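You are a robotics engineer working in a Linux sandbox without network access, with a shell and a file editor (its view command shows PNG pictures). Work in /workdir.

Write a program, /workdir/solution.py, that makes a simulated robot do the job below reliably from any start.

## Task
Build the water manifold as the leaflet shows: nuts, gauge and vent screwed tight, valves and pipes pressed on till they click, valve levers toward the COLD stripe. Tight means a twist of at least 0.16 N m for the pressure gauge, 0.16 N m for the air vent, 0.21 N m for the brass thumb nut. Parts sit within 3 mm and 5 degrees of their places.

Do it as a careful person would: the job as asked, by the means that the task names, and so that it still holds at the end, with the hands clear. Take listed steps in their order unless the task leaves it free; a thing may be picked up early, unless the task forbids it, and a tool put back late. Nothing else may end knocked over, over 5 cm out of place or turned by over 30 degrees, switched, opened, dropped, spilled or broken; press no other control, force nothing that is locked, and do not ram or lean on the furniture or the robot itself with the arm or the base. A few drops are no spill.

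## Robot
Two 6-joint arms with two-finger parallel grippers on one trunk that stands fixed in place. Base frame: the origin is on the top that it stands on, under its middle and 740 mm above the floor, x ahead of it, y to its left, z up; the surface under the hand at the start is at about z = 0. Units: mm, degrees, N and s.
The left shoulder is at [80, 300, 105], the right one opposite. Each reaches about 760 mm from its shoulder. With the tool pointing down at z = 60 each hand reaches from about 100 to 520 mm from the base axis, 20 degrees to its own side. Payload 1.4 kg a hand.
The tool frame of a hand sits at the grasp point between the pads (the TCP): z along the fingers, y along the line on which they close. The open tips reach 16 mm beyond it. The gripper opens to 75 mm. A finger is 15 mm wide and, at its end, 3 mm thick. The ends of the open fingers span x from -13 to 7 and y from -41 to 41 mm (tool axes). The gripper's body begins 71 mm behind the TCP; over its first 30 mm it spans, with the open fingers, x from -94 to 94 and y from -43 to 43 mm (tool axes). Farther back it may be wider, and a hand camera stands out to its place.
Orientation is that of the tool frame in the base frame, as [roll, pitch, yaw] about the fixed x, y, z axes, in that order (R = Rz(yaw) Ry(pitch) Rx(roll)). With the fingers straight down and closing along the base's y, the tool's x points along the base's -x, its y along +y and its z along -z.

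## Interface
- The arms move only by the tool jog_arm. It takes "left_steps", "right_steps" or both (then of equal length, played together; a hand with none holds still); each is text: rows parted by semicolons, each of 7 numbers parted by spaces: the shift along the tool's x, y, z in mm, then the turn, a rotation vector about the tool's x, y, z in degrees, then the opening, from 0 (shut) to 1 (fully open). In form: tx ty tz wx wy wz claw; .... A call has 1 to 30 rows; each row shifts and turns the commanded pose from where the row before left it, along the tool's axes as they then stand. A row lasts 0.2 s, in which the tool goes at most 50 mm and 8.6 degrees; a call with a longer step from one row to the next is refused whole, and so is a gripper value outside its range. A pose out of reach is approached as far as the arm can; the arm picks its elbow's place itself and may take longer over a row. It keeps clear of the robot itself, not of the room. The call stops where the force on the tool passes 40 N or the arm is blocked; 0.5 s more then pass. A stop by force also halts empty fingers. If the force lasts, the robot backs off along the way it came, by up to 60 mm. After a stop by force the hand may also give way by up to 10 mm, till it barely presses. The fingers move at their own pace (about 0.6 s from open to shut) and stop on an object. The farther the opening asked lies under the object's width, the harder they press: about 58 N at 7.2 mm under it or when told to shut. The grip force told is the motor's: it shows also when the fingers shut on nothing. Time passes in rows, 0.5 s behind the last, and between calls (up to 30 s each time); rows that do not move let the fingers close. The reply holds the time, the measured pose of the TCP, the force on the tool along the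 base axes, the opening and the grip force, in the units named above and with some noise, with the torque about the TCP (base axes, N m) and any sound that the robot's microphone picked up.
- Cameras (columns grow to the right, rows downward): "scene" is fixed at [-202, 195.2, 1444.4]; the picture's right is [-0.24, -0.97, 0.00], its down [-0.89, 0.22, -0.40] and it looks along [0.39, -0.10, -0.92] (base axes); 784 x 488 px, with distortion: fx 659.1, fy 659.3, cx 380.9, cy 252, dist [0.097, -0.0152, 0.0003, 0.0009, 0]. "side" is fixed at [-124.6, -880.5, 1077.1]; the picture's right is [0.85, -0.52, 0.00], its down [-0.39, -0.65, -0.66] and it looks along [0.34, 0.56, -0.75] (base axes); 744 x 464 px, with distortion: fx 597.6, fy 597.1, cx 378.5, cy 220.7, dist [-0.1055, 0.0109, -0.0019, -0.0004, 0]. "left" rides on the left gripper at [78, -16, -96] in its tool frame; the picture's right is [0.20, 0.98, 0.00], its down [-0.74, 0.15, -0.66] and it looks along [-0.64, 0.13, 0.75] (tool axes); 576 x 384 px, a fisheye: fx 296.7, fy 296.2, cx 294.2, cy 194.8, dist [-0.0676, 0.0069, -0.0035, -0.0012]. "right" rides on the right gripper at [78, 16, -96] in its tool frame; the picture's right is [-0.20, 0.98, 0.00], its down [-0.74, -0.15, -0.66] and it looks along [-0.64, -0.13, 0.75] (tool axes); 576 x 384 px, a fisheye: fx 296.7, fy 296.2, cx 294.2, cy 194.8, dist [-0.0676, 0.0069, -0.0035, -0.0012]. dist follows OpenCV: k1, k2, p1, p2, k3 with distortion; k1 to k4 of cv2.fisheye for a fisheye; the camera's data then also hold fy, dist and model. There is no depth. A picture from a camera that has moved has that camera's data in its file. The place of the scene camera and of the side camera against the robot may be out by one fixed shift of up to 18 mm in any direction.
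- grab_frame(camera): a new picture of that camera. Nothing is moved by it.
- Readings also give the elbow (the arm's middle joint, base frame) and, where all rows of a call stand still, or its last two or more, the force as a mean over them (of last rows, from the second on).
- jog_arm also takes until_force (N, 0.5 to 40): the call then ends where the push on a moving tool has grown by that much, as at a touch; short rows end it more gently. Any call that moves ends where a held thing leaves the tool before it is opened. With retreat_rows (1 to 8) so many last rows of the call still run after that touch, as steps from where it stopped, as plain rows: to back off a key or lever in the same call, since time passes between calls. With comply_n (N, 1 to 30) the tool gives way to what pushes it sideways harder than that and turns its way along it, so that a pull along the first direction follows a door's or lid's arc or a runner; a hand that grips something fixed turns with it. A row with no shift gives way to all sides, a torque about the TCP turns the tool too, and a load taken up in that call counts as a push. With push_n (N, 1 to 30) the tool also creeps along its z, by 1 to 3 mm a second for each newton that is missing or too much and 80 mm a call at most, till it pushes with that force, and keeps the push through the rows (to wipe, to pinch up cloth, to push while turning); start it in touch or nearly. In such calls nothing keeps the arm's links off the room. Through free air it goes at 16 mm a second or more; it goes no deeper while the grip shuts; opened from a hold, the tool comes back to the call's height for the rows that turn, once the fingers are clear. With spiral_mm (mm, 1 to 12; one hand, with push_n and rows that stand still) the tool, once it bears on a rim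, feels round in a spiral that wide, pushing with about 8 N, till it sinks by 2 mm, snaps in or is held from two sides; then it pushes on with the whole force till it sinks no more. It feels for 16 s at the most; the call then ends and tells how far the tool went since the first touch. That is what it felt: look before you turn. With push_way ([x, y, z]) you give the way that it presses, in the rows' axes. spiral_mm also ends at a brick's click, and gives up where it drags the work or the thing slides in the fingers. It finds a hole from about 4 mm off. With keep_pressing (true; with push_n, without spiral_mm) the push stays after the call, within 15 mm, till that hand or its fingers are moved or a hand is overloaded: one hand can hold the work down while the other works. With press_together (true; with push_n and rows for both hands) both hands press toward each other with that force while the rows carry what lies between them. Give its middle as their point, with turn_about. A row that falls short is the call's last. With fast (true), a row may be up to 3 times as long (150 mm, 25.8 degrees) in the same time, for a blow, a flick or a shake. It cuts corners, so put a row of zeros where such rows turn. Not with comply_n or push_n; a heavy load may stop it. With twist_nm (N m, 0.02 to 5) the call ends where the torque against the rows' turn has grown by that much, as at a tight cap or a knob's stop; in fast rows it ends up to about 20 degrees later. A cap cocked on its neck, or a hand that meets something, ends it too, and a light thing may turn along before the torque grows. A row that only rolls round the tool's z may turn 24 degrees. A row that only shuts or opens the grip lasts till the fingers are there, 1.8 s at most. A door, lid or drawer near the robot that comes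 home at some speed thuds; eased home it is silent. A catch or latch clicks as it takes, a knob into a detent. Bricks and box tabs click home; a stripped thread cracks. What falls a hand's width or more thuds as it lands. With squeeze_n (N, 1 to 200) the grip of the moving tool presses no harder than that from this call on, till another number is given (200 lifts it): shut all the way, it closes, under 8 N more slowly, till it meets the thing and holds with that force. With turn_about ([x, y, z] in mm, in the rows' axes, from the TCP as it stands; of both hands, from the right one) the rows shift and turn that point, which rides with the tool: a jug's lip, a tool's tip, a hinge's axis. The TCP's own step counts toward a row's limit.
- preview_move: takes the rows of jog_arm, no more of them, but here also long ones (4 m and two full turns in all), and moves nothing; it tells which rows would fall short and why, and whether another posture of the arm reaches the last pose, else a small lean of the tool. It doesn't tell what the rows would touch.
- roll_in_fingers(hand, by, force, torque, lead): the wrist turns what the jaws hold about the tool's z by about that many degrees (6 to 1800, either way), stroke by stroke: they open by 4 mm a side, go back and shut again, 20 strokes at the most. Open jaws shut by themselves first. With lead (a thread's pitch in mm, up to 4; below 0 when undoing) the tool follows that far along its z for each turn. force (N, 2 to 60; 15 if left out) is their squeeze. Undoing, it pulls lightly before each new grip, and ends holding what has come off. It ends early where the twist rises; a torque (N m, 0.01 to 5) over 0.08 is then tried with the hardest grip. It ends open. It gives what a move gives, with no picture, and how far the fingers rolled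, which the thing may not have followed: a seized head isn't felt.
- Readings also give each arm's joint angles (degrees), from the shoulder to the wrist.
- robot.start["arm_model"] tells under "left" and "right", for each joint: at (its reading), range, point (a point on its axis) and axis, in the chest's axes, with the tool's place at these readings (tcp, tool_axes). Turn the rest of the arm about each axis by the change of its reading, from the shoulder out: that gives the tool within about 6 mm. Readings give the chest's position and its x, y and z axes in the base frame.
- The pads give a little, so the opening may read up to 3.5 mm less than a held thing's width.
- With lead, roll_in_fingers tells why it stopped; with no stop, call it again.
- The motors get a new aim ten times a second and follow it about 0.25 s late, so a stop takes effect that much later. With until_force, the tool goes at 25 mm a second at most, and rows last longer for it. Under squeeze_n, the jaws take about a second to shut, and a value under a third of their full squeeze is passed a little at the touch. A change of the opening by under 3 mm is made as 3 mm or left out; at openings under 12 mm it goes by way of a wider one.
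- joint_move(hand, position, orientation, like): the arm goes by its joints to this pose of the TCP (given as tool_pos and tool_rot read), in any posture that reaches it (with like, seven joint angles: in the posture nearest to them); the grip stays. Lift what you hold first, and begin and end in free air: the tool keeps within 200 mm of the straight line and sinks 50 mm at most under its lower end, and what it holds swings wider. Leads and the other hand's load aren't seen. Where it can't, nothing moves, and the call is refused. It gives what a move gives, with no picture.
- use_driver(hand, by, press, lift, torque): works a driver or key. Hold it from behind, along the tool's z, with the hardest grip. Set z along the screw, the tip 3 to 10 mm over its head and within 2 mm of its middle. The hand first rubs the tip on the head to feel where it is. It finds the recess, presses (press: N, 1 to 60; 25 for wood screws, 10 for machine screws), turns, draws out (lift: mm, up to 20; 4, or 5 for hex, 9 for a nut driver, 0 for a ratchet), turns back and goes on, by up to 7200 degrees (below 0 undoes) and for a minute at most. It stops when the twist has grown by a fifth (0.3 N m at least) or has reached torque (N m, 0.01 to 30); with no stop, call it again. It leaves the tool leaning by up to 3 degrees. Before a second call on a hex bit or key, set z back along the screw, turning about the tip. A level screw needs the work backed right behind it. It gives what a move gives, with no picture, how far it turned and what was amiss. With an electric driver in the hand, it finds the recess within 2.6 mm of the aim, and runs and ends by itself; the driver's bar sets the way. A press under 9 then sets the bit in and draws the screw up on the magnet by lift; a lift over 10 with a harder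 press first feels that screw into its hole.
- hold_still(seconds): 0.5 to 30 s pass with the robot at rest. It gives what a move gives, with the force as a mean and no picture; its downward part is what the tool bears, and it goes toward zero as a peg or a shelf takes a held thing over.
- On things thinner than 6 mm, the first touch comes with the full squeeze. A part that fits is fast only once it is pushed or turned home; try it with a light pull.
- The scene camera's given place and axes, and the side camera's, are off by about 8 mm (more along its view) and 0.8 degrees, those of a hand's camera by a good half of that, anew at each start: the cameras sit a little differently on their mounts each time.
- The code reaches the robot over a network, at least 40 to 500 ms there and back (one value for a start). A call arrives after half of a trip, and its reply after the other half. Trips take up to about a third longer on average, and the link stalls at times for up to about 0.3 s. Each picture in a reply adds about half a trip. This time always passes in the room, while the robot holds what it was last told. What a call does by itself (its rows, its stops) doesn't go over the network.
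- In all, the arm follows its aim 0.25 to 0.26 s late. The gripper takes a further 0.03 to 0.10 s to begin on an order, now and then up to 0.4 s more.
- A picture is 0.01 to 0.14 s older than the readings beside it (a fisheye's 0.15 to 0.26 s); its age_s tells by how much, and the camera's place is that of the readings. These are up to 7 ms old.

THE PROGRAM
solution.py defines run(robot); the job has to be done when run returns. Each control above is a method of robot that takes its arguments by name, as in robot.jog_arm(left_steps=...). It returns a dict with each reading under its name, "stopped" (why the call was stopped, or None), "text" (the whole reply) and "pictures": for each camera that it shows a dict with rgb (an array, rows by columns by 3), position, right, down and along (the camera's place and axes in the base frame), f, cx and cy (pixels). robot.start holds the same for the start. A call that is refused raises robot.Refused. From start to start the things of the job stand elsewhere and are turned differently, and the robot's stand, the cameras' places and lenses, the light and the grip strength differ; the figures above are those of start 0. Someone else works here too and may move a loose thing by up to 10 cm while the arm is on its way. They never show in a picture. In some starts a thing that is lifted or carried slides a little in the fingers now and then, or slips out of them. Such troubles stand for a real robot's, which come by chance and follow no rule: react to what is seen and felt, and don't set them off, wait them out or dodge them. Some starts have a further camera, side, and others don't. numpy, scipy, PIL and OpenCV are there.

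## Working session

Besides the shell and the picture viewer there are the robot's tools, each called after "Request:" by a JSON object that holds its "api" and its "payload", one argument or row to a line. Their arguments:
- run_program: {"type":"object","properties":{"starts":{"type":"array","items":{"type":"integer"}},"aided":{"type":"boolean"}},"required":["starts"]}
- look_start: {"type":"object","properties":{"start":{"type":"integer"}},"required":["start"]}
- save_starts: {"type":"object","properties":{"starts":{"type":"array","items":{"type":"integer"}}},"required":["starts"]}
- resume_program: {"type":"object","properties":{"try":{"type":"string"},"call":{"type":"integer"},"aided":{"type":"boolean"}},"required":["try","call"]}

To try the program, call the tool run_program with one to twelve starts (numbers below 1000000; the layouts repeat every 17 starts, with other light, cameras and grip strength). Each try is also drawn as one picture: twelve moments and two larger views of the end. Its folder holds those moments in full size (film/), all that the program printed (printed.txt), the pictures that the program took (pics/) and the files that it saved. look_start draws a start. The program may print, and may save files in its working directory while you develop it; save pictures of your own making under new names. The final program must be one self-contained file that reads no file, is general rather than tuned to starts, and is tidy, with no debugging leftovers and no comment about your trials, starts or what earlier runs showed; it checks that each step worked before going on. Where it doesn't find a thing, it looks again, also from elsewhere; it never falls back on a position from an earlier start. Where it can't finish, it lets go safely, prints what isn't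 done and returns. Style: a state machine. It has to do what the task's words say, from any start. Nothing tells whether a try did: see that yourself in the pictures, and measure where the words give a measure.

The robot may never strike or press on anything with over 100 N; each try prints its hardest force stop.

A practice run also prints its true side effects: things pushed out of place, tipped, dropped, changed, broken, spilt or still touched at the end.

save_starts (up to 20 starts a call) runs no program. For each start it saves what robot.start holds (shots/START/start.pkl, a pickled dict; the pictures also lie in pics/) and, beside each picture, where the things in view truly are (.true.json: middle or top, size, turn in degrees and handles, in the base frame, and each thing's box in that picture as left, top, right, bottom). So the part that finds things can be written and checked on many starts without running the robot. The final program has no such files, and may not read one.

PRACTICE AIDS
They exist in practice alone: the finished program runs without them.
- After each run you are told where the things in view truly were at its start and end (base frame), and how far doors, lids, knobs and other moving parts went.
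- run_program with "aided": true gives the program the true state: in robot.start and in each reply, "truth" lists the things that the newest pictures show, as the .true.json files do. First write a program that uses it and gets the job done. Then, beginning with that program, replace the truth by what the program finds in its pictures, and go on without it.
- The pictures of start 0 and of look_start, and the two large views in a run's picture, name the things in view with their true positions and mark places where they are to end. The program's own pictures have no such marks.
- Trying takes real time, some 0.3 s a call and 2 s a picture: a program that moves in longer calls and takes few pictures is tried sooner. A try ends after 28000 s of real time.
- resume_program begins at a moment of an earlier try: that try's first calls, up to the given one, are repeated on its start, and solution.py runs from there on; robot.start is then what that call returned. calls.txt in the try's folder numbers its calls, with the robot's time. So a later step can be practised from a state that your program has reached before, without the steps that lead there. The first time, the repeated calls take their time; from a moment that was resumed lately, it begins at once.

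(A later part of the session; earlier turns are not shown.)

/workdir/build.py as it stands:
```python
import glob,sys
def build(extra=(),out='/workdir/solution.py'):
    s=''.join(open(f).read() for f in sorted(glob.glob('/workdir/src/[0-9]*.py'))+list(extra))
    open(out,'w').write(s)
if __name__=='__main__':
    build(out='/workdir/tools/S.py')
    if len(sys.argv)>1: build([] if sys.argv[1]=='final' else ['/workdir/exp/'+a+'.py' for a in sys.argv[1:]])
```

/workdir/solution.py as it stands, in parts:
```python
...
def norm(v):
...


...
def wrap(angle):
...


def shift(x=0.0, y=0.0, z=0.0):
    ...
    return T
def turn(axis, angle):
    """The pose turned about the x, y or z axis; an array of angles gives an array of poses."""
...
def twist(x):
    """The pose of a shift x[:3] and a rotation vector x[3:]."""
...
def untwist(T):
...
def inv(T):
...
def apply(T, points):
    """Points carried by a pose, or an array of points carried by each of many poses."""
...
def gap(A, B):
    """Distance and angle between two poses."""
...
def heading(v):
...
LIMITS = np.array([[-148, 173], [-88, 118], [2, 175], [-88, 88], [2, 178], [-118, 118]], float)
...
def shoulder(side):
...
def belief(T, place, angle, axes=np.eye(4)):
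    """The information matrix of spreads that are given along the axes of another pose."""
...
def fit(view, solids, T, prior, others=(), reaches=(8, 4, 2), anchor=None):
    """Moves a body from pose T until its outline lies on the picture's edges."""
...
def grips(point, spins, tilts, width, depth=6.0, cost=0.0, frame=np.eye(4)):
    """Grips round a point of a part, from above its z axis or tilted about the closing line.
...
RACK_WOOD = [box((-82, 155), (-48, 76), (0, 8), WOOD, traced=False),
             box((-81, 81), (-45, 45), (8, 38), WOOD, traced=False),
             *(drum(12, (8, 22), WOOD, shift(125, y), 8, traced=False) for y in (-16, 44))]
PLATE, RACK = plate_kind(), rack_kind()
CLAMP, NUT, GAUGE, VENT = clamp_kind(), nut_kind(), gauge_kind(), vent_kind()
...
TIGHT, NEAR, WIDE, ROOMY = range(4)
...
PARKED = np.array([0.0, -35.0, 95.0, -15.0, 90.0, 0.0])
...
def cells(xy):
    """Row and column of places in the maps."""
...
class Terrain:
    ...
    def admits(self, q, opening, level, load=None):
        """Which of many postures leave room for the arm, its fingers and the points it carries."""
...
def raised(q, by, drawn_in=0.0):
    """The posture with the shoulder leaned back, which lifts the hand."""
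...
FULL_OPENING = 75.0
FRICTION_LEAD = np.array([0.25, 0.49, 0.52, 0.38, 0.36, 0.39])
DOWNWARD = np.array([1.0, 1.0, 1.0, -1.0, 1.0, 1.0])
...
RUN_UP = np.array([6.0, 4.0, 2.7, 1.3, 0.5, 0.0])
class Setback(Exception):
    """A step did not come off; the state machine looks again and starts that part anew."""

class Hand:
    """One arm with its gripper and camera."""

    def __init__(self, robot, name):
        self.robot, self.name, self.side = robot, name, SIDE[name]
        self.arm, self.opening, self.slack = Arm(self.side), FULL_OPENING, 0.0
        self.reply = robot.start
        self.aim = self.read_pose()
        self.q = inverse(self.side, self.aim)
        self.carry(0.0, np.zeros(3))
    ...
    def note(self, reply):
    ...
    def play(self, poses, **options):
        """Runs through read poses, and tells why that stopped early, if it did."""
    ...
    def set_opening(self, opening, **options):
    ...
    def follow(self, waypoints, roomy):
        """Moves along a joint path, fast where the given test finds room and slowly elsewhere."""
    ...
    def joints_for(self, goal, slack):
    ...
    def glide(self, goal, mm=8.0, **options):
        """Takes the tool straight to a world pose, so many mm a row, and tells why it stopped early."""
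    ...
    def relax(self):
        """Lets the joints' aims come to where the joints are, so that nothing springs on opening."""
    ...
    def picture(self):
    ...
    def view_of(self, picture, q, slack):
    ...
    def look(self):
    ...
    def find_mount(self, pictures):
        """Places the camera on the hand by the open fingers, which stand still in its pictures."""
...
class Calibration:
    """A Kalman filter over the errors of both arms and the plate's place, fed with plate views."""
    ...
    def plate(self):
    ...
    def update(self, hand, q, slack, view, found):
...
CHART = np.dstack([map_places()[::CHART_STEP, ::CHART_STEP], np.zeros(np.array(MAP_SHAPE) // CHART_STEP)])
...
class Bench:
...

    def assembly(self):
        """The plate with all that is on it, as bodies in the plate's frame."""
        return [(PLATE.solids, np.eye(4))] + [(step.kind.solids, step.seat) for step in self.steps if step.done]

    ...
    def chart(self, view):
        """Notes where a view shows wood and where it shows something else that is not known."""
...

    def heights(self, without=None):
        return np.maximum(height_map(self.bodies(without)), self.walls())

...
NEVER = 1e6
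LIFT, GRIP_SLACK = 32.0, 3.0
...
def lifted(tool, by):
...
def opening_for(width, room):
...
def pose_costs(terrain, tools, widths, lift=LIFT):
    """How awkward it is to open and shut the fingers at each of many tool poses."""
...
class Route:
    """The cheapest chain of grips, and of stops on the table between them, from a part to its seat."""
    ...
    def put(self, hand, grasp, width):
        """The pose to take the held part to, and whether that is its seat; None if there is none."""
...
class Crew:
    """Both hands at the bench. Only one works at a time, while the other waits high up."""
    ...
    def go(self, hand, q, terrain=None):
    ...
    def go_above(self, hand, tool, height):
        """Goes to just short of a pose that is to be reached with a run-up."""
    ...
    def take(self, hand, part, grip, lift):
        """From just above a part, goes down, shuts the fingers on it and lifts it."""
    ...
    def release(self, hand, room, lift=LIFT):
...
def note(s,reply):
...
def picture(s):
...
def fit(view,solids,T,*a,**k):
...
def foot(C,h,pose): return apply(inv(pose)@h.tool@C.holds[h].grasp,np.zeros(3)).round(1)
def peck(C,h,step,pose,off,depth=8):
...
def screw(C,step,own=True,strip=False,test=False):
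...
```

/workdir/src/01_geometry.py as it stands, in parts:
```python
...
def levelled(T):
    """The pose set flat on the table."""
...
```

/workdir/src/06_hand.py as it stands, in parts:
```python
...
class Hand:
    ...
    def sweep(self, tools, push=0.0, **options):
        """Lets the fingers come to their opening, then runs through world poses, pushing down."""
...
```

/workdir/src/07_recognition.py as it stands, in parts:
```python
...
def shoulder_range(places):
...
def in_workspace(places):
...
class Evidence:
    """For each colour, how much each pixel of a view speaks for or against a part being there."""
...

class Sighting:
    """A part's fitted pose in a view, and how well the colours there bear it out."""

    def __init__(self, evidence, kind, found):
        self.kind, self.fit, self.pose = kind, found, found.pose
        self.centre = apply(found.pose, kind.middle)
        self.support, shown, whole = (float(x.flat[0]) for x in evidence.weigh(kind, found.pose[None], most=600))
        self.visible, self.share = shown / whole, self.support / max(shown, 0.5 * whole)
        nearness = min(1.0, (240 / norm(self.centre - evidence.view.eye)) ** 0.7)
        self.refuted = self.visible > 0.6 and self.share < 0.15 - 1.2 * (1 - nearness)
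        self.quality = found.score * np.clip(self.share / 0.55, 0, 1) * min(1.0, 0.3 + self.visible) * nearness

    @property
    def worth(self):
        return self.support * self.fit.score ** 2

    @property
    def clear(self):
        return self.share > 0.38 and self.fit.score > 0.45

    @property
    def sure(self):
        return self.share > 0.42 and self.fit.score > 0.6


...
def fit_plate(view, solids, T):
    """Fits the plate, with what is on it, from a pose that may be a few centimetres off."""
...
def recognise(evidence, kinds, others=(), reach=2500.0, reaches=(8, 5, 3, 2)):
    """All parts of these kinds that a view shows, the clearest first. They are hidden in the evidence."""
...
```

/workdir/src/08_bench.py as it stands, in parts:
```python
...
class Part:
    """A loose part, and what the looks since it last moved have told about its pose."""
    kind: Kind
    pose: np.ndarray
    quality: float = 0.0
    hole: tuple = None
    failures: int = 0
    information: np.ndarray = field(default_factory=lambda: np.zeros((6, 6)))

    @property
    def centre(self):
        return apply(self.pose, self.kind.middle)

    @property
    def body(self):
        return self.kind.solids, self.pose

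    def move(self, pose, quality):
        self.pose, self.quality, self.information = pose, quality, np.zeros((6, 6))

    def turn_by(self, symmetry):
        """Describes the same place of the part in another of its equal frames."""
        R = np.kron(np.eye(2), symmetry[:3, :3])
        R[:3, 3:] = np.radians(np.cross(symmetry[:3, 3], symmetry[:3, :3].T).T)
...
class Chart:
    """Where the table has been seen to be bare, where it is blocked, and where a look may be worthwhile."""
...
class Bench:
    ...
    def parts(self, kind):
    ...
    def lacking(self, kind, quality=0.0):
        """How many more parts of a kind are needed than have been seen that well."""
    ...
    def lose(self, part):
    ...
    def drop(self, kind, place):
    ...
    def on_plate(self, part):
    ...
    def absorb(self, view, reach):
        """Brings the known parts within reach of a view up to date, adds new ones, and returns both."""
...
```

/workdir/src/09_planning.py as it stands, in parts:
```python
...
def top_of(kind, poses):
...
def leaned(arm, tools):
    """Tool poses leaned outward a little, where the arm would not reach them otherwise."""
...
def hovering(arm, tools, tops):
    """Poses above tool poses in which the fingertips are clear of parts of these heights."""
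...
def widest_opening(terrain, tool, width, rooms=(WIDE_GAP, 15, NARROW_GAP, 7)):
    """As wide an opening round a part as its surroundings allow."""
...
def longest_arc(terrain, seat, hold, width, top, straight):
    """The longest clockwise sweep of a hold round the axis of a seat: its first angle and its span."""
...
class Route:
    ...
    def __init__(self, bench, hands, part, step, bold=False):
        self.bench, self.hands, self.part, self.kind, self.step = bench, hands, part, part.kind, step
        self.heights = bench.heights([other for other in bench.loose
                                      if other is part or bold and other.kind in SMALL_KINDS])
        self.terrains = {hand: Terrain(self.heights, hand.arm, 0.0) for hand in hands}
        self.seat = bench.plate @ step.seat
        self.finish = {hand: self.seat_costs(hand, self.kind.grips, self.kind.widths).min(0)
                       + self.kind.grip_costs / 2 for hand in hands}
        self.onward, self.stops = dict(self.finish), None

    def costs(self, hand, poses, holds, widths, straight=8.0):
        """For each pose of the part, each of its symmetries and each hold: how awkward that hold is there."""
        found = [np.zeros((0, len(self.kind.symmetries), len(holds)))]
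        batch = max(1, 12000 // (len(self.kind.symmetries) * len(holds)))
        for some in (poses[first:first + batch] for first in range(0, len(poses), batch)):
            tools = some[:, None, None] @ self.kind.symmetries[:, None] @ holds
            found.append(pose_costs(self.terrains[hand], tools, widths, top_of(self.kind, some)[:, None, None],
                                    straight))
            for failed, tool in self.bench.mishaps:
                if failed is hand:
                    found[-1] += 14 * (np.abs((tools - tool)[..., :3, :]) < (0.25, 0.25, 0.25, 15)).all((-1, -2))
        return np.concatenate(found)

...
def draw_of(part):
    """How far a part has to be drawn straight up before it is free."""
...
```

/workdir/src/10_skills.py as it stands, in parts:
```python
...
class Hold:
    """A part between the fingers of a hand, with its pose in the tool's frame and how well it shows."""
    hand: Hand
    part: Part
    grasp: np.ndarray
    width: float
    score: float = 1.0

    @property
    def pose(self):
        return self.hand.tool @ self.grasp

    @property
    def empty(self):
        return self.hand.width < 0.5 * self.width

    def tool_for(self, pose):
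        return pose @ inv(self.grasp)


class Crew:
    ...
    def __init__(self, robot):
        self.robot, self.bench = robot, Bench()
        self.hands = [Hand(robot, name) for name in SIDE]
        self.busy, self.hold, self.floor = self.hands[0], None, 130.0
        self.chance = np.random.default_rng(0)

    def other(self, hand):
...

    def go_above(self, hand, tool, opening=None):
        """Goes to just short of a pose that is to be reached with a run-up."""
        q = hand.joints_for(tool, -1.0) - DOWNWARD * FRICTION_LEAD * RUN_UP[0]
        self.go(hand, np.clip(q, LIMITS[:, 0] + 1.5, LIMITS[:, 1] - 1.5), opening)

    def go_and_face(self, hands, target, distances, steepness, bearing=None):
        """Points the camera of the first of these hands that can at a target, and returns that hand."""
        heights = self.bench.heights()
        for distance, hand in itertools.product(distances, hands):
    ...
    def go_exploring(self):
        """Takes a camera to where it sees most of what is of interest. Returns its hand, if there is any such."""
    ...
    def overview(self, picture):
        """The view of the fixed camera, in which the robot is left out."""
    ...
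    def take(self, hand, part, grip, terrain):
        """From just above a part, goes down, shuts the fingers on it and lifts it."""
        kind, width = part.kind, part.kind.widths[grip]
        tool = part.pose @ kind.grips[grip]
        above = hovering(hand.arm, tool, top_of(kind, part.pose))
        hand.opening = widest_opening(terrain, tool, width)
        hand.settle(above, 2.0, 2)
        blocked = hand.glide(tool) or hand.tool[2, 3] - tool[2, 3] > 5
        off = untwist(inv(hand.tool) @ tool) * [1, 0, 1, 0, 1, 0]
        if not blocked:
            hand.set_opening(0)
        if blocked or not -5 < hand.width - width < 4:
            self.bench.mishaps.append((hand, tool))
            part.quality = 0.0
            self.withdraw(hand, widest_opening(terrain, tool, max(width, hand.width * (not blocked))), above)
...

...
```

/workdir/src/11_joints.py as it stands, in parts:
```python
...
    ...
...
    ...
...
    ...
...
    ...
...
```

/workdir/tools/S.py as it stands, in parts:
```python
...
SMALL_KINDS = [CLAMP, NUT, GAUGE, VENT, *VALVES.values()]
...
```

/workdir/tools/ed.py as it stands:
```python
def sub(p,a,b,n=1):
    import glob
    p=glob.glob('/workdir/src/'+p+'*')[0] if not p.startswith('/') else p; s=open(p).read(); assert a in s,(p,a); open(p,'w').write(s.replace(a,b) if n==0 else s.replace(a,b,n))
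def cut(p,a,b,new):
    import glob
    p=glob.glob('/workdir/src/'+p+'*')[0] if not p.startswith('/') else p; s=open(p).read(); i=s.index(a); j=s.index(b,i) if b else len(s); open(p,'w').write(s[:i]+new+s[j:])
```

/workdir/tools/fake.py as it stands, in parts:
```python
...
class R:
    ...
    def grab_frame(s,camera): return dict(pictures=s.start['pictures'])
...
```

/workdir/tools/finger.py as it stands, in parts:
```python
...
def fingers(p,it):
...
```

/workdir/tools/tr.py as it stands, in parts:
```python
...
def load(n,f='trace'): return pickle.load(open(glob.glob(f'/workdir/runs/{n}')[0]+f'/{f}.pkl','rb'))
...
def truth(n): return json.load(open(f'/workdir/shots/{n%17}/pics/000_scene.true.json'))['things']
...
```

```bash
        self.withdraw(hand, opening, hovering(hand.arm, hand.tool, top_of(kind, pose)))

    def set_down(self, pose, rest):
        """Takes the held part to a pose on the table, after a look that the place is free, and lets go."""
        hold, hand, part = self.hold, self.hold.hand, self.hold.part
        self.go_above(hand, leaned(hand.arm, lifted(hold.tool_for(pose), 12)))
        self.bench.absorb(self.look(hand), 260)
        if grown(self.bench.heights(), 8)[cells(apply(pose, part.kind.hull)[:, :2])].max() > 1:
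            raise Setback(f"the place for the {part.kind.name} is not free")
        hand.settle(lifted(hold.tool_for(pose), 7), 3.0, 1)
        hand.glide(lifted(hold.tool_for(pose), -1.5), 4)
        stays = np.allclose(pose, rest)
        part.move(shift(*(hold.pose - pose)[:2, 3]) @ rest, SURE if stays else 0.0)
        self.bench.loose.append(part)
        self.release([part])
E
cat > /workdir/src/11_joints.py <<'E'


# ------------------------------------------------------------------------- making the joints

OFFSETS = grid(*[np.arange(-6, 6.1, 0.5)] * 2)
PRESSES, THUMB_PRESSES = (22.0, 29.0, 36.0), (26.0, 34.0, 50.0)
LONGEST_STROKE, TIGHTENING = 205.0, 2.2


class Groping:
    """Where a hole may lie about the place at which it was seen, given where a part has not gone in."""

    def __init__(self, play, sight):
        along = OFFSETS @ unit(sight[:2])
        spread = (along / 1.5) ** 2 + (norm(OFFSETS) ** 2 - along ** 2) / 1.1 ** 2
        self.play, self.chances = play, (1 + spread / 4) ** -3.0

    def best(self):
        return OFFSETS[(sigmoid((self.play - norm(OFFSETS[:, None] - OFFSETS)) / 0.45) @ self.chances).argmax()]

    def missed(self, offset):
        self.chances *= 1 - 0.85 * sigmoid((self.play - norm(OFFSETS - offset)) / 0.35)


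class Fitter(Crew):
    """A crew that can bring parts onto their seats and make them fast."""

    def sight_seat(self, view, step):
        """A step's seat as a close view has it, which is what counts for this hand; None if it is not found."""
        bench = self.bench
        found = fit(view, bench.assembly(step), bench.plate, belief(bench.plate, (3, 3, 1.5), (0.3, 0.3, 0.8)),
                    [part.body for part in bench.loose], (12, 7, 4, 2, 2))
        if found.score < 0.36:
            return None
        bench.plate = levelled(bench.plate @ twist(0.4 * untwist(inv(bench.plate) @ found.pose)))
        if step.carrier is None:
            return found.pose @ step.seat
        carrier = found.pose @ step.carrier.seat
        rest = [(bench.assembly(step, step.carrier), found.pose)]
        prior = belief(carrier, (0.5, 0.5, 0.15), (0.1, 0.1, 2.0 if step.carrier.kind.radius < 50 else 0.15))
        refined = fit(view, step.carrier.kind.solids, carrier, prior, rest, (5, 3, 2))
        return (refined.pose if refined.score > 0.4 else carrier) @ inv(step.carrier.seat) @ step.seat

    def foot(self, seat):
        """Where the held part's foot is, from its seat along the world's axes."""
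        return (self.hold.pose - seat)[:3, 3]

    def peck(self, joint, seat, groping):
        """Tries once to lower the held part onto its seat. Returns the seat as felt, or None."""
        hand, offset = self.hold.hand, groping.best()
        tool = shift(*offset) @ self.hold.tool_for(seat)
        hand.settle(shift(z=joint.entry + 3) @ tool, 1.2, 2)
        hand.glide(shift(z=joint.probe) @ tool, 3.5)
        foot = self.foot(seat)
        groping.missed(foot[:2])
        if foot[2] < joint.caught:
            return shift(*foot[:2]) @ seat
        self.back_off(joint, tool)
        return None

    def back_off(self, joint, tool):
        self.hold.hand.glide(leaned(self.hold.hand.arm, shift(z=joint.entry + 8) @ tool), 6)

    def lay(self, step, seat):
        """Lowers a part that is in its guides all the way. Tells whether it stays on its seat."""
        self.hold.hand.glide(shift(z=-2) @ self.hold.tool_for(seat), 5)
        step.fast = self.foot(seat)[2] < 8
        return step.fast

    def bear_down(self, hand, point, forces, slipped):
        """Presses harder and harder at a point of the tool until something clicks, and tells whether it did."""
        clicks, last = hand.clicks, 4.0
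        for force in forces:
            stopped = hand.exert(-UP * np.linspace(last, force, 5)[1:, None], point)
            last = force
            if stopped or hand.clicks > clicks or slipped():
                break
        if not stopped:
            hand.exert(-UP * np.linspace(last, 0, 3)[1:, None], point)
        return hand.clicks > clicks

    def press(self, step, seat):
        """Presses the held part home."""
        hand, clicks = self.hold.hand, self.hold.hand.clicks
        hand.glide(shift(z=1) @ self.hold.tool_for(seat), 4)
        point = apply(self.hold.grasp, step.kind.middle * UP)
        step.fast = hand.clicks > clicks or self.bear_down(hand, point, PRESSES, lambda: self.foot(seat)[2] < -6)
        return True

    def start_thread(self, step, seat):
        """Gives the held part its first turn, and tells whether the thread has taken it."""
        hold, hand = self.hold, self.hold.hand
        span, height = self.first_span, self.foot(seat)[2] + 1
        tools = shift(z=height) @ seat @ turn("z", -np.linspace(0, span, int(span / 8) + 2)) @ inv(hold.grasp)
        hand.sweep(tools, 3.0)
        step.turned, before = span, hand.tool
        if span < 140:
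            return True
        hand.glide(shift(z=6.5) @ before, 3)
        taken = hand.tool[2, 3] - before[2, 3] < 3.8
        if taken:
            hand.glide(before, 4)
        return taken

    def face_step(self, hand, step, above, opening):
        """Goes above a placed part with empty fingers, and returns its seat as seen from there."""
        self.go_above(hand, above, FULL_OPENING if self.terrain(hand).admits(
            hand.arm.solve(above[None]), FULL_OPENING, NEAR)[0] else opening)
        seat = self.sight_seat(self.look(hand), step)
        if seat is None:
            raise Astray("the plate is not where it was")
        hand.opening = opening
        return seat

    def thumb(self, step):
        """Presses a placed part home from above, with the tips of the shut fingers."""
        yaw, tilt = grid(range(0, 360, 15), (0, 8, 16, 24, 32)).T
        holds = shift(z=step.kind.top) @ turn("z", yaw) @ turn("y", 180 - tilt) @ shift(*-FINGERTIP)
        tools = self.bench.plate @ step.seat @ holds
        costs = np.array([pose_costs(self.terrain(hand, [step]), tools, 0.0, 0.0, step.joint.entry + 4)
                          + tilt / 6 + 3 * (hand is not self.busy) for hand in self.hands])
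        if costs.min() >= NEVER:
            raise Setback(f"no finger gets onto the {step.kind.name}")
        k, best = np.unravel_index(costs.argmin(), costs.shape)
        hand, lift = self.hands[k], shift(z=step.joint.entry + 4)
        tool = self.face_step(hand, step, lift @ tools[best], 0) @ holds[best]
        hand.settle(lift @ tool, 1.5, 2)
        clicks = hand.clicks
        hand.glide(tool, 4)
        step.fast = hand.clicks > clicks or self.bear_down(hand, FINGERTIP, THUMB_PRESSES, lambda: False)
        hand.glide(lift @ tool, 8, rest=True)
        hand.set_opening(opening_for(30, WIDE_GAP))

    def best_strokes(self, step):
        """The hand and the hold that turn a placed part the farthest at a stroke, and that arc."""
        kind, options = step.kind, []
        seat = self.bench.plate @ step.seat @ shift(z=self.thread_left(step) / 2 + GRIP_SLACK)
        for hand in self.hands:
            terrain = self.terrain(hand, [step])
            for hold, width in zip(kind.grips, kind.widths):
                if tilt_of(hold) < 21:
                    start, span = longest_arc(terrain, seat, hold, width, top_of(kind, seat), 4.0)
                    span = min(span, LONGEST_STROKE)
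                    merit = span - 3 * tilt_of(hold) + 10 * (hand is self.busy)
                    options += [(merit, hand, turn("z", start) @ hold, width, span)] * bool(span >= 30)
        if not options:
            raise Setback(f"no hand can turn the {kind.name}")
        return max(options, key=lambda option: option[0])[1:]

    @staticmethod
    def thread_left(step):
        """How high a part still stands above its seat, by the turns that it has had."""
        return 1.3 * max(step.joint.turns - step.turned / 360, 0.0)

    def screw(self, step):
        """Runs a placed part down its thread, stroke by stroke, and tightens it."""
        hand, hold, width, span = self.best_strokes(step)
        terrain, angles = self.terrain(hand, [step]), np.linspace(0, span, int(span / 8) + 2)

        def tools(seat, turns):
            return shift(z=self.thread_left(step)) @ seat @ turn("z", -turns) @ hold

        def above(tool):
            return hovering(hand.arm, tool, top_of(step.kind, seat) + self.thread_left(step))

        seat = self.bench.plate @ step.seat
        opening = min(widest_opening(terrain, lifted(tool, GRIP_SLACK), width) for tool in tools(seat, angles))
        seat = seen = self.face_step(hand, step, above(tools(seat, 0.0)), opening)
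        hand.settle(above(tools(seat, 0.0)), 1.8, 2)
        try:
            hand.glide(tools(seat, 0.0))
            for _ in range(int(360 * (step.joint.turns + 3) / span) + 2):
                hand.opening, begun = 0, 0.0
                if step.turned > 360 * (step.joint.turns - 0.5):
                    begun = self.tighten(hand, step, seat[:3, 3], width, span)
                    if step.fast:
                        break
                stopped = hand.sweep(tools(seat, np.r_[begun, angles[angles > begun + 2], span]), 2.0,
                                     squeeze_n=410 / width)
                if abs(hand.width - width) > 5:
                    raise Setback(f"the {step.kind.name} is not between the fingers")
                reached = np.clip(wrap(heading(tools(seat, span / 2)[:3, 1]) - heading(hand.tool[:3, 1])) + span / 2,
                                  10, span)
                step.turned += reached - begun
                drift = (hand.tool @ inv(hold) - seat)[:2, 3] * (not stopped)
                seat = shift(*np.clip((seat - seen)[:2, 3] + 0.35 * drift, -4, 4)) @ seen
                hand.opening = opening
                hand.sweep(tools(seat, np.r_[np.linspace(reached, 6, int(reached / 15) + 2), 2, 0]), fast=True)
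        finally:
            self.withdraw(hand, opening, above(hand.tool))

    def tighten(self, hand, step, centre, width, span):
        """Twists with the hardest grip, by small steps, until the part stays or proves to run freely."""
        hand.set_opening(0)
        torque, total, firm = TIGHTENING * step.joint.torque, 0.0, 0
        while abs(hand.width - width) < 5 and total < span - 10 and not step.fast:
            gave, left = hand.wring(centre, torque)
            total, firm = total + max(gave, 0.2), firm + 1 if left > 0.72 * torque else 0
            step.fast = firm >= 3
            if total > 4 and left < 0.25 * torque:
                break
        step.turned += total
        return total
E
cat > /workdir/src/12_machine.py <<'E'


# ------------------------------------------------------------------------- the state machine

MOST_FAILURES, MOST_ROBOT_SECONDS, MOST_REAL_SECONDS = 9, 4300.0, 25000.0


class State(enum.Enum):
    SURVEY = "rise, and find the plate and the walls with the fixed camera"
    CALIBRATE = "look at the plate from all round, to learn where the arms and cameras truly are"
    CHOOSE = "choose the next step of the leaflet and a part for it"
    SEARCH = "look where missing parts may lie"
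    INSPECT = "look closely at the chosen part"
    PICK = "take the chosen part"
    CARRY = "take the held part to its seat, or to a stop on the table for another grip"
    ENTER = "bring the held part onto its seat"
    CHECK = "see that the part is on its seat"
    FASTEN = "screw or press a placed part home"
    RELOCATE = "find the plate again"
    RECOVER = "take stock after a setback"
    FINISH = "put down what is held, take the hands away and tell what is not done"
    END = "nothing more to do"


class Job:
    """Each state is run by the method of its name, which returns the next state."""

    def __init__(self, robot):
        self.robot, self.crew = robot, Fitter(robot)
        self.bench, self.began = self.crew.bench, time.monotonic()
        self.step = self.part = self.inspected = self.route = self.calibration = None
        self.overviews, self.shots = [], []
        self.searches = self.setbacks = self.regrips = self.misses = 0

    def run(self):
        state = State.SURVEY
        while state is not State.END:
            try:
                state = getattr(self, state.name.lower())()
            except (Setback, self.robot.Refused, ValueError, IndexError, cv2.error) as setback:
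                print(f"Setback in {state.name}: {setback}")
                self.setbacks += 1
                state = State.RELOCATE if isinstance(setback, Astray) else State.RECOVER
            if state is not State.END and self.exhausted():
                state = State.FINISH

    def exhausted(self):
        return (self.setbacks > 2 * MOST_FAILURES or time.monotonic() - self.began > MOST_REAL_SECONDS
                or self.crew.busy.reply["time_s"] > MOST_ROBOT_SECONDS)

    def survey(self):
        crew, bench = self.crew, self.bench
        if not self.overviews:
            self.overviews.append(crew.overview(self.robot.start["pictures"]["scene"]))
            for hand in crew.hands:
                hand.follow([hand.q, raised(hand.q, 35), PARKED], lambda postures: True)
        if len(self.overviews) == 1:
            self.overviews.append(crew.overview(self.robot.grab_frame(camera="scene")["pictures"]["scene"]))
            views = self.overviews
            for view in views:
                bench.chart.note(view, [], 5.0)
        else:
            hand = crew.go_exploring()
            if hand is None:
                return self.search_anew(State.SURVEY)
            views = [crew.look(hand)]
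        found = [sighting for view in views for sighting in recognise(Evidence(view), [PLATE], reaches=(8, 5, 3, 2))]
        if not found:
            return State.SURVEY
        bench.plate = levelled(max(found, key=lambda sighting: sighting.worth).pose)
        self.calibration = Calibration(crew.hands, bench.plate)
        self.overviews, self.seen_plate = self.overviews, bench.plate if views is self.overviews else None
        return State.CALIBRATE
E
echo
```

```text
(no output)
```

```bash
cd /workdir/tools && python - <<'E'
from ed import *
sub('06','''class Hand:
''','''class Astray(Setback):
    """The plate is not where it was."""


class Hand:
''')
cut('08','    def assembly(self','    def heights(self','''    def assembly(self, without=()):
        """The solids of the plate and of all that is on it, in the plate's frame."""
        return PLATE.solids + [solid for step in self.steps if step.placed and step not in without
                               for solid in step.solids]

    def built(self, without=()):
        return [] if self.plate is None else [(self.assembly(without), self.plate)]

    def bodies(self, without=()):
        rack = [] if self.rack is None else [(RACK_WOOD, self.rack)]
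        return self.built(without) + rack + [part.body for part in self.loose if part not in without]

''')
sub('08','''    failures: int = 0
    turned: float = 0.0

''','''    failures: int = 0
    fastenings: int = 0
    turned: float = 0.0

    @property
    def rise(self):
        """How high the part still stands above its seat, by the turns that it has had."""
        return 0.0 if self.fast else 1.3 * max(self.joint.turns - self.turned / 360, 0.0)

''')
sub('10','''        self.chance = np.random.default_rng(0)
''','''        self.chance, self.plate_confirmed = np.random.default_rng(0), False
''')
sub('10','''            self.bench.mishaps.append((hand, tool))
''','')
sub('10','''    def go_above(self, hand, tool, opening=None):
        """Goes to just short of a pose that is to be reached with a run-up."""
        q = hand.joints_for(tool, -1.0) - DOWNWARD * FRICTION_LEAD * RUN_UP[0]
        self.go(hand, np.clip(q, LIMITS[:, 0] + 1.5, LIMITS[:, 1] - 1.5), opening)
''','''    def go_above(self, hand, tool, opening=None):
        """Goes to just short of a pose that is to be reached with a run-up. Empty fingers open fully if they can."""
        q = hand.joints_for(tool, -1.0) - DOWNWARD * FRICTION_LEAD * RUN_UP[0]
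        q = np.clip(q, LIMITS[:, 0] + 1.5, LIMITS[:, 1] - 1.5)
        if opening is not None and self.terrain(hand).admits(q[None], FULL_OPENING, NEAR)[0]:
            opening = FULL_OPENING
        self.go(hand, q, opening)
''')
cut('11','    def sight_seat(self','    def foot(self','''    def sight_seat(self, view, step):
        """A step's seat as a close view has it, which is what counts for the hand that took the view."""
        bench = self.bench
        found = fit(view, bench.assembly([step]), bench.plate, belief(bench.plate, (3, 3, 1.5), (0.3, 0.3, 0.8)),
                    [part.body for part in bench.loose], (12, 7, 4, 2, 2))
        if found.score < 0.36:
            if not self.plate_confirmed:
                raise Astray("the plate is not where it was")
            return bench.plate @ step.seat
        bench.plate = levelled(bench.plate @ twist(0.4 * untwist(inv(bench.plate) @ found.pose)))
        if step.carrier is None:
            return found.pose @ step.seat
        kind, carrier = step.carrier.kind, found.pose @ step.carrier.seat
        prior = belief(carrier, (0.5, 0.5, 0.15), (0.1, 0.1, 2.0 if kind.radius < 50 else 0.15))
        rest = [(bench.assembly([step, step.carrier]), found.pose)]
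        refined = fit(view, kind.solids, carrier, prior, rest, (5, 3, 2))
        return (refined.pose if refined.score > 0.4 else carrier) @ inv(step.carrier.seat) @ step.seat

    def see_placed(self, step):
        """What the busy hand's camera makes of a placed part."""
        view = self.look(self.busy)
        pose = self.sight_seat(view, step) @ shift(z=step.rise)
        prior = belief(pose, (1.5, 1.5, 3.0), (1.0, 1.0, 4.0))
        found = fit(view, step.kind.solids, pose, prior, self.bench.bodies([step]), (8, 5, 3, 2))
        return Sighting(Evidence(view), step.kind, found), untwist(inv(pose) @ found.pose)

''')
cut('11','    def start_thread(self','    def thumb(self','''    def face_thread(self, step):
        """Turns the held part's frame to where the longest first stroke begins."""
        hold, seat = self.hold, self.bench.plate @ step.seat @ shift(z=step.rise)
        start, span = longest_arc(self.terrain(hold.hand), seat, inv(hold.grasp), hold.width,
                                  top_of(step.kind, seat), step.joint.entry + 6 - step.rise)
        hold.grasp, hold.span = hold.grasp @ turn("z", -start), np.clip(span, 10, LONGEST_STROKE)

    def screw_on(self, step, seat):
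        """Gives the held part its first turn, and tells by a light pull whether the thread has taken it."""
        hold, hand = self.hold, self.hold.hand
        turns = np.linspace(0, hold.span, int(hold.span / 8) + 2)
        hand.sweep(hold.tool_for(shift(z=step.rise) @ seat @ turn("z", -turns)), 3.0)
        before = hand.tool
        if hold.span > 140:
            hand.glide(leaned(hand.arm, shift(z=6.5) @ before), 3)
            if hand.tool[2, 3] - before[2, 3] > 3.8:
                hand.glide(leaned(hand.arm, shift(z=step.joint.entry + 8 - step.rise) @ before), 6)
                raise Setback(f"the thread has not taken the {step.kind.name}")
        step.turned = hold.span
        return True

    def face_step(self, hand, step, above, opening):
        """Goes above a placed part with empty fingers, and returns its seat as seen from there."""
        self.go_above(hand, above, opening)
        seat = self.sight_seat(self.look(hand), step)
        hand.opening = opening
        return seat

''')
sub('11','''        seat = self.bench.plate @ step.seat @ shift(z=self.thread_left(step) / 2 + GRIP_SLACK)''','''        seat = self.bench.plate @ step.seat @ shift(z=GRIP_SLACK)''')
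sub('11','''top_of(kind, seat), 4.0)''','''top_of(kind, seat) + step.rise, step.rise)''')
cut('11','    @staticmethod\n    def thread_left','    def screw(self','')
sub('11','self.thread_left(step)','step.rise',0)
sub('11','def screw(self','def screw_down(self')
sub('10','''    score: float = 1.0
''','''    score: float = 1.0
    span: float = 0.0
''')
E
cat > /workdir/src/12_machine.py <<'E'


# ------------------------------------------------------------------------- the state machine

MOST_SETBACKS, MOST_ROBOT_SECONDS, MOST_REAL_SECONDS = 16, 4300.0, 25000.0
KNOWN_FLOOR = 48.0


class State(enum.Enum):
    RISE = "take the hands up and chart the table with the fixed camera"
    SURVEY = "find the plate"
    CALIBRATE = "look at the plate from all round, to learn where the arms and cameras truly are"
    CHOOSE = "choose the next step of the leaflet and a part for it"
    SEARCH = "look where missing parts may lie"
    INSPECT = "look closely at the chosen part"
    PICK = "take the chosen part"
    CARRY = "take the held part toward its seat, or to a stop on the table for another grip"
    ENTER = "bring the held part onto its seat"
    CHECK = "see that the part is on its seat"
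    FASTEN = "screw or press a placed part home"
    RELOCATE = "find the plate again"
    RECOVER = "take stock after a setback"
    FINISH = "put down what is held, take the hands away and tell what is not done"
    END = "nothing more to do"


class Job:
    """Each state is run by the method of its name, which returns the next state."""

    def __init__(self, robot):
        self.robot, self.crew, self.began = robot, Fitter(robot), time.monotonic()
        self.bench = self.crew.bench
        self.troubles = (Setback, robot.Refused, ValueError, IndexError, cv2.error)
        self.step = self.part = self.route = self.groping = self.attempt = self.calibration = None
        self.overviews, self.shots, self.inspected = [], [], set()
        self.shown_plate = None
        self.setbacks = self.searches = self.picks = self.misses = 0

    def run(self):
        state = State.RISE
        while state is not State.END:
            try:
                state = getattr(self, state.name.lower())()
            except self.troubles as trouble:
                print(f"Setback in state {state.name}: {trouble}")
                self.setbacks += 1
                state = State.RELOCATE if isinstance(trouble, Astray) else State.RECOVER
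            if state is not State.END and self.exhausted():
                state = State.FINISH

    def exhausted(self):
        return (self.setbacks > MOST_SETBACKS or time.monotonic() - self.began > MOST_REAL_SECONDS
                or self.crew.busy.reply["time_s"] > MOST_ROBOT_SECONDS)

    def nearest_hands(self, place):
        return sorted(self.crew.hands,
                      key=lambda hand: norm(place - shoulder(hand.side)) - 60 * (hand is self.crew.busy))

    def rise(self):
        crew = self.crew
        self.overviews = [crew.overview(self.robot.start["pictures"]["scene"])]
        for hand in crew.hands:
            hand.follow([hand.q, raised(hand.q, 35), PARKED], lambda postures: True)
        self.overviews.append(crew.overview(self.robot.grab_frame(camera="scene")["pictures"]["scene"]))
        for view in self.overviews:
            self.bench.chart.note(view, [], 5.0)
        self.bench.plate = self.shown_plate = spot_plate(self.overviews)
        return State.CHOOSE

    def survey(self):
        hand = self.crew.go_exploring()
        if hand is None:
            return self.search_anew()
        view = self.crew.look(hand)
        self.bench.chart.note(view, [])
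        self.bench.plate = spot_plate([view])
        return State.CHOOSE

    def calibrate(self):
        crew, bench, centre = self.crew, self.bench, self.bench.plate[:3, 3]
        hand, *later = [hand for hand in self.nearest_hands(centre) if not hand.calibrated]
        if later:
            self.calibration = Calibration(crew.hands, bench.plate)
        shots, good = [], 0
        for bearing in np.arange(-90, 151, 60) + 25 * self.setbacks:
            if crew.go_and_face([hand], centre, (260, 340, 450), 25, bearing):
                shots.append((hand, hand.picture(), hand.q, hand.slack))
        hand.find_mount([shot[1] for shot in shots])
        for shot in shots:
            view = crew.view_of(*shot)
            found = fit_plate(view, PLATE.solids, self.calibration.plate)
            good += found.score > 0.66 and self.calibration.update(hand, *shot[2:], view, found)
        if later and not good:
            bench.plate = self.shown_plate = None
        if good < 2 and (self.setbacks < 2 or bench.plate is None):
            raise Setback(f"the {hand.name} camera does not make out the plate")
        bench.plate, hand.calibrated = self.calibration.plate, True
        self.shots += shots
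        if not later:
            self.chart_anew()
        return State.CHOOSE

    def chart_anew(self):
        """Goes through all pictures so far again, now that it is known from where they were taken."""
        bench = self.bench
        bench.chart = Chart()
        for view in self.overviews:
            if self.shown_plate is not None:
                view.pose = shift(*(bench.plate - self.shown_plate)[:3, 3]) @ view.pose
            bench.chart.note(view, bench.built(), 5.0)
        for shot in self.shots:
            bench.absorb(self.crew.view_of(*shot), 520)
        self.overviews, self.shots, self.setbacks = [], [], 0

    def choose(self):
        bench, todo = self.bench, [step for step in self.bench.steps if not step.done]
        if bench.plate is None:
            return State.SURVEY
        if not all(hand.calibrated for hand in self.crew.hands):
            return State.CALIBRATE
        if not todo:
            return State.FINISH
        step = self.step = min(todo, key=lambda step: (step.panel, not step.placed, step.failures // 3,
                                                       step.kind is VENT, -norm((bench.plate @ step.seat)[:2, 3])))
        if step.placed:
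            return State.CHECK if step.fast else State.FASTEN
        self.part = min(bench.parts(step.kind), default=None, key=lambda part: (
            part.failures // 2, not bench.on_plate(part), shoulder_range(part.centre) - 200 * part.quality))
        if self.crew.floor > KNOWN_FLOOR and any(bench.lacking(other.kind, SURE) > 0 for other in todo):
            return State.SEARCH
        self.crew.floor = KNOWN_FLOOR
        return State.SEARCH if bench.lacking(step.kind) > 0 else self.fetch()

    def fetch(self):
        part = self.part
        return State.PICK if part.quality >= SURE and part.kind.radius < 100 and not part.failures else State.INSPECT

    def search(self):
        bench, hand = self.bench, self.crew.go_exploring()
        if hand is not None:
            bench.absorb(self.crew.look(hand), 560)
            return State.CHOOSE
        self.crew.floor = KNOWN_FLOOR
        if self.part is not None and (self.part.quality > 0 or not self.part.failures):
            return self.fetch()
        self.part = next((part for part in bench.loose if part not in self.inspected and part.failures < 2
                          and (part.quality < SURE or bench.lacking(part.kind) < 0)), None)
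        return self.search_anew() if self.part is None else State.INSPECT

    def search_anew(self):
        self.searches += 1
        self.bench.chart.interest = 1.0 * in_workspace(CHART)
        return State.CHOOSE if self.searches < 4 else State.FINISH

    def inspect(self):
        crew, bench, part = self.crew, self.bench, self.part
        size = 60 * (part.kind.radius > 100 or part.hole is not None)
        hand = crew.go_and_face(self.nearest_hands(part.centre), part.centre, size + np.array([200, 250, 320, 400]),
                                15 + 12 * (part.failures % 2), 110 * part.failures if part.failures else None)
        if hand is not None and part in bench.absorb(crew.look(hand), 470):
            self.inspected.add(part)
            return State.PICK if part.kind is self.step.kind else State.CHOOSE
        if part not in bench.loose:
            return State.CHOOSE
        if part.failures % 3 == 2 and not part.hole:
            bench.lose(part)
        raise Setback(f"the {part.kind.name} is not made out")

    def pick(self):
        crew, bench, part, kind = self.crew, self.bench, self.part, self.part.kind
        self.picks += 1
        if self.picks % 7 == 0:
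            raise Setback(f"the {kind.name} gets no nearer to its seat")
        self.route = Route(bench, crew.hands, part, self.step, bold=part.failures > 3)
        choice = self.route.pick(crew.busy)
        if choice is None:
            if part in self.inspected:
                raise Setback(f"there is no way to grip the {kind.name}")
            return State.INSPECT
        hand, symmetry, grip = choice
        planned = part.pose @ symmetry @ kind.grips[grip]
        self.attempt = hand, planned
        crew.go_above(hand, hovering(hand.arm, planned, top_of(kind, part.pose)),
                      widest_opening(self.route.terrains[hand], planned, kind.widths[grip]))
        seen = part in bench.absorb(crew.look(hand), 240)
        if part not in bench.loose:
            return State.CHOOSE
        if not seen and part not in self.inspected:
            return State.INSPECT
        part.turn_by(min(kind.symmetries, key=lambda S: gap(part.pose @ S @ kind.grips[grip], planned)[1]))
        tool = part.pose @ kind.grips[grip]
        terrain = crew.terrain(hand, self.route.ignored(bench))
        if max(gap(tool, planned)) > 16 or pose_costs(
                terrain, lifted(tool, 1.0)[None], kind.widths[grip] - 3, 0.0, draw_of(part) - 3)[0] >= NEVER:
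            self.inspected.add(part)
            return State.PICK
        self.inspected.discard(part)
        crew.take(hand, part, grip, terrain)
        self.groping, self.attempt, self.misses = None, None, 0
        return State.CARRY

    def carry(self):
        crew, hold, step = self.crew, self.crew.hold, self.step
        crew.look(hold.hand)
        unclear = hold.score < 0.3 and self.picks < 3
        stop, symmetry = self.route.put(hold.hand, hold.grasp, hold.width, self.misses < 3 and not unclear)
        hold.grasp = hold.grasp @ inv(symmetry)
        if stop is None:
            return State.ENTER
        self.attempt = hold.hand, hold.tool_for(stop[0])
        crew.set_down(*stop)
        self.attempt = None
        return State.PICK if hold.part.quality >= SURE and not unclear else State.INSPECT

    def enter(self):
        crew, hold, step, joint = self.crew, self.crew.hold, self.step, self.step.joint
        self.misses += 1
        if joint.way == "screw":
            crew.face_thread(step)
        before, tool = hold.grasp, hold.tool_for(self.bench.plate @ step.seat)
        crew.go_above(hold.hand, leaned(hold.hand.arm, shift(z=joint.entry + 6) @ tool))
        view = crew.look(hold.hand)
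        seat, (slid, swung) = crew.sight_seat(view, step), gap(before, hold.grasp)
        if slid > 4 or swung > 6:
            self.groping = None
            return State.CARRY
        if self.groping is None or slid > 1.5:
            self.groping = Groping(joint.play, seat[:3, 3] - view.eye)
        for _ in range(4):
            felt = crew.peck(joint, seat, self.groping)
            if felt is not None:
                if {"lay": crew.lay, "press": crew.press, "screw": crew.screw_on}[joint.way](step, felt):
                    step.placed = True
                    crew.release([step])
                    return State.CHECK
                crew.back_off(joint, hold.tool_for(felt))
        raise Setback(f"the {step.kind.name} does not go onto its seat")

    def check(self):
        bench, step = self.bench, self.step
        sighting, _ = self.crew.see_placed(step)
        if sighting.refuted:
            step.placed, step.fast, step.turned, step.fastenings, self.part = False, False, 0.0, 0, None
            bench.drop(step.kind, sighting.centre)
            raise Setback(f"the {step.kind.name} is not on its seat")
        if not step.fast:
            return State.FASTEN
        return self.tick_off()

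    def fasten(self):
        step = self.step
        step.fastenings += 1
        if step.fastenings > 3:
            return self.tick_off()
        (self.crew.screw_down if step.joint.way == "screw" else self.crew.thumb)(step)
        return State.CHECK

    def tick_off(self):
        bench, step = self.bench, self.step
        step.done, self.crew.plate_confirmed, self.part, bench.mishaps = True, False, None, []
        self.setbacks = self.searches = self.picks = 0
        if all(other.placed for other in bench.steps if other.kind is step.kind):
            for surplus in bench.parts(step.kind):
                bench.lose(surplus)
        return State.CHOOSE

    def relocate(self):
        crew, bench, centre = self.crew, self.bench, self.bench.plate[:3, 3]
        hands = [crew.hold.hand] if crew.hold else self.nearest_hands(centre)
        hand = crew.go_and_face(hands, centre, (360, 430, 500), 25, 70 * (self.setbacks - 1))
        if hand is None:
            raise Setback("no camera gets a view of the plate")
        view = crew.look(hand)
        found = max((fit_plate(view, bench.assembly(), T) for T in (bench.plate, spot_plate([view])) if T is not None),
                    key=lambda each: each.score)
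        if found.score < 0.42:
            raise Astray("the plate is not made out")
        bench.plate, crew.plate_confirmed = levelled(found.pose), True
        return State.RECOVER

    def recover(self):
        crew, bench, hold = self.crew, self.bench, self.crew.hold
        for failed in (self.step, self.part):
            if failed is not None:
                failed.failures += 1
        bench.mishaps += [self.attempt] * (self.attempt is not None)
        self.attempt = None
        if hold is not None:
            hold.hand.play([hold.hand.aim], rest=True)
            if not hold.empty:
                self.route = Route(bench, crew.hands, hold.part, self.step)
                return State.CARRY
            bench.drop(hold.part.kind, hold.pose[:3, 3])
            crew.hold = None
            hold.hand.carry(0.0, np.zeros(3))
        if crew.busy.opening == 0:
            crew.busy.relax()
            crew.busy.set_opening(opening_for(crew.busy.width, 15))
        return State.CHOOSE

    def finish(self):
        crew = self.crew
        for action in (self.put_away, crew.let_go, *(functools.partial(crew.park, hand) for hand in crew.hands)):
            try:
                action()
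            except self.troubles as trouble:
                print(f"Setback while clearing up: {trouble}")
        undone = [step for step in self.bench.steps if not step.fast]
        for step in undone:
            print(f"Not done: the {step.kind.name} of panel {step.panel} is not {'fast' if step.placed else 'fitted'}.")
        if not undone:
            print("The manifold is built.")
        return State.END

    def put_away(self):
        hold = self.crew.hold
        if hold is not None and not hold.empty:
            stop, symmetry = self.route.put(hold.hand, hold.grasp, hold.width, seat_allowed=False)
            hold.grasp = hold.grasp @ inv(symmetry)
            self.crew.set_down(*stop)


def run(robot):
    Job(robot).run()
E
python - <<'E'
from ed import *
sub('07','''class Sighting:''','''class Sighting:''')
s=open('/workdir/src/07_recognition.py').read()
s+='''

def spot_plate(views):
    """The plate's rough pose from the view that shows it best, or None."""
    found = [sighting for view in views for sighting in recognise(Evidence(view), [PLATE])]
    return levelled(max(found, key=lambda sighting: sighting.worth).pose) if found else None
'''
open('/workdir/src/07_recognition.py','w').write(s)
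sub('09','''        self.heights = bench.heights([other for other in bench.loose
                                      if other is part or bold and other.kind in SMALL_KINDS])
''','''        self.bold = bold
        self.heights = bench.heights(self.ignored())
''')
sub('09','''    def costs(self, hand''','''    def ignored(self):
        return [other for other in self.bench.loose if other is self.part or self.bold and other.kind in SMALL_KINDS]

    def costs(self, hand''')
sub('12','self.route.ignored(bench)','self.route.ignored()')
sub('10','''    def set_down(self''','''    def let_go(self):
        """Lowers a part that is still held onto whatever is under it, and opens the fingers."""
        if self.hold is not None:
            hand, points = self.hold.hand, apply(self.hold.pose, self.hold.part.kind.hull)
            fall = (points[:, 2] - self.bench.heights()[cells(points[:, :2])]).min()
            hand.glide(shift(z=-max(fall, 0)) @ hand.tool, 10)
            self.release()

    def set_down(self''')
E
cd /workdir && python build.py final && python -c "
import time;t=time.time()
import solution;print(time.time()-t)" && cd tools && cat > t17.py <<'E'
from tr import *
import time
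class R: pass
for n in range(17):
    r=R(); r.start=start(n); C=Crew(r); t=time.time(); v=C.overview(r.start['pictures']['scene']); out=[]
    vs=[v]
    g=glob.glob(f'/workdir/runs/010_start{n}')
    if g:
        for h in C.hands: h.q=PARKED
        L=load(f'010_start{n}','log'); vs.append(C.overview([e for e in L if e['tag']=='scene'][-1]['pic']))
    T0=truth(n)[0]
    for v in vs:
        f=recognise(Evidence(v),[PLATE])
        out.append([((s.pose[:2,3]-T0['centre'][:2]).round(),round(wrap(heading(s.pose[:3,0])-T0['yaw']),1),round(s.share,2),round(s.fit.score,2)) for s in f])
    print(n,round(time.time()-t,1),out)
E
python t17.py
```

```text
0.9027726650238037
0 2.6 [[(array([-14.,  27.]), np.float64(-0.1), 0.88, 0.9)], [(array([-14.,  27.]), np.float64(-0.1), 0.88, 0.91)]]
1 4.5 [[(array([  1., -20.]), np.float64(-0.5), 0.87, 0.9)], [(array([  1., -20.]), np.float64(-0.5), 0.89, 0.92)]]
2 1.6 [[(array([-10.,  -7.]), np.float64(0.3), 0.88, 0.9)]]
3 3.3 [[(array([ 0., -9.]), np.float64(0.9), 0.86, 0.85)], []]
4 2.9 [[(array([ 10., -13.]), np.float64(-0.4), 0.91, 0.9)]]
5 3.7 [[(array([ 7., 16.]), np.float64(0.5), 0.87, 0.91)], [(array([ 7., 17.]), np.float64(0.4), 0.87, 0.94)]]
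6 1.6 [[(array([-22.,   8.]), np.float64(-0.3), 0.81, 0.82)]]
7 6.0 [[(array([21.,  3.]), np.float64(-0.7), 0.92, 0.86)], []]
8 4.0 [[(array([3., 6.]), np.float64(-0.1), 0.93, 0.88)], [(array([4., 6.]), np.float64(-0.1), 0.93, 0.88)]]
9 3.0 [[(array([ 0., -6.]), np.float64(1.4), 0.93, 0.94)], [(array([ 1., -6.]), np.float64(1.3), 0.9, 0.9)]]
10 3.2 [[(array([ 2., -8.]), np.float64(-0.3), 0.93, 0.88)], [(array([ 2., -9.]), np.float64(-0.4), 0.94, 0.86)]]
11 4.3 [[(array([32., -5.]), np.float64(-0.7), 0.91, 0.95)], [(array([32., -5.]), np.float64(-0.7), 0.91, 0.93)]]
12 1.0 [[(array([ 5., 19.]), np.float64(-178.7), 0.65, 0.67)]]
13 2.8 [[(array([-27.,   4.]), np.float64(0.4), 0.9, 0.87)], [(array([-26.,   3.]), np.float64(0.1), 0.88, 0.85)]]
14 2.0 [[(array([ 14., -26.]), np.float64(0.2), 0.91, 0.86)], [(array([ 14., -26.]), np.float64(0.2), 0.91, 0.86)]]
15 2.2 [[(array([  3., -14.]), np.float64(0.6), 0.89, 0.91)]]
16 2.6 [[(array([  4., -17.]), np.float64(-0.6), 0.92, 0.92)]]
```

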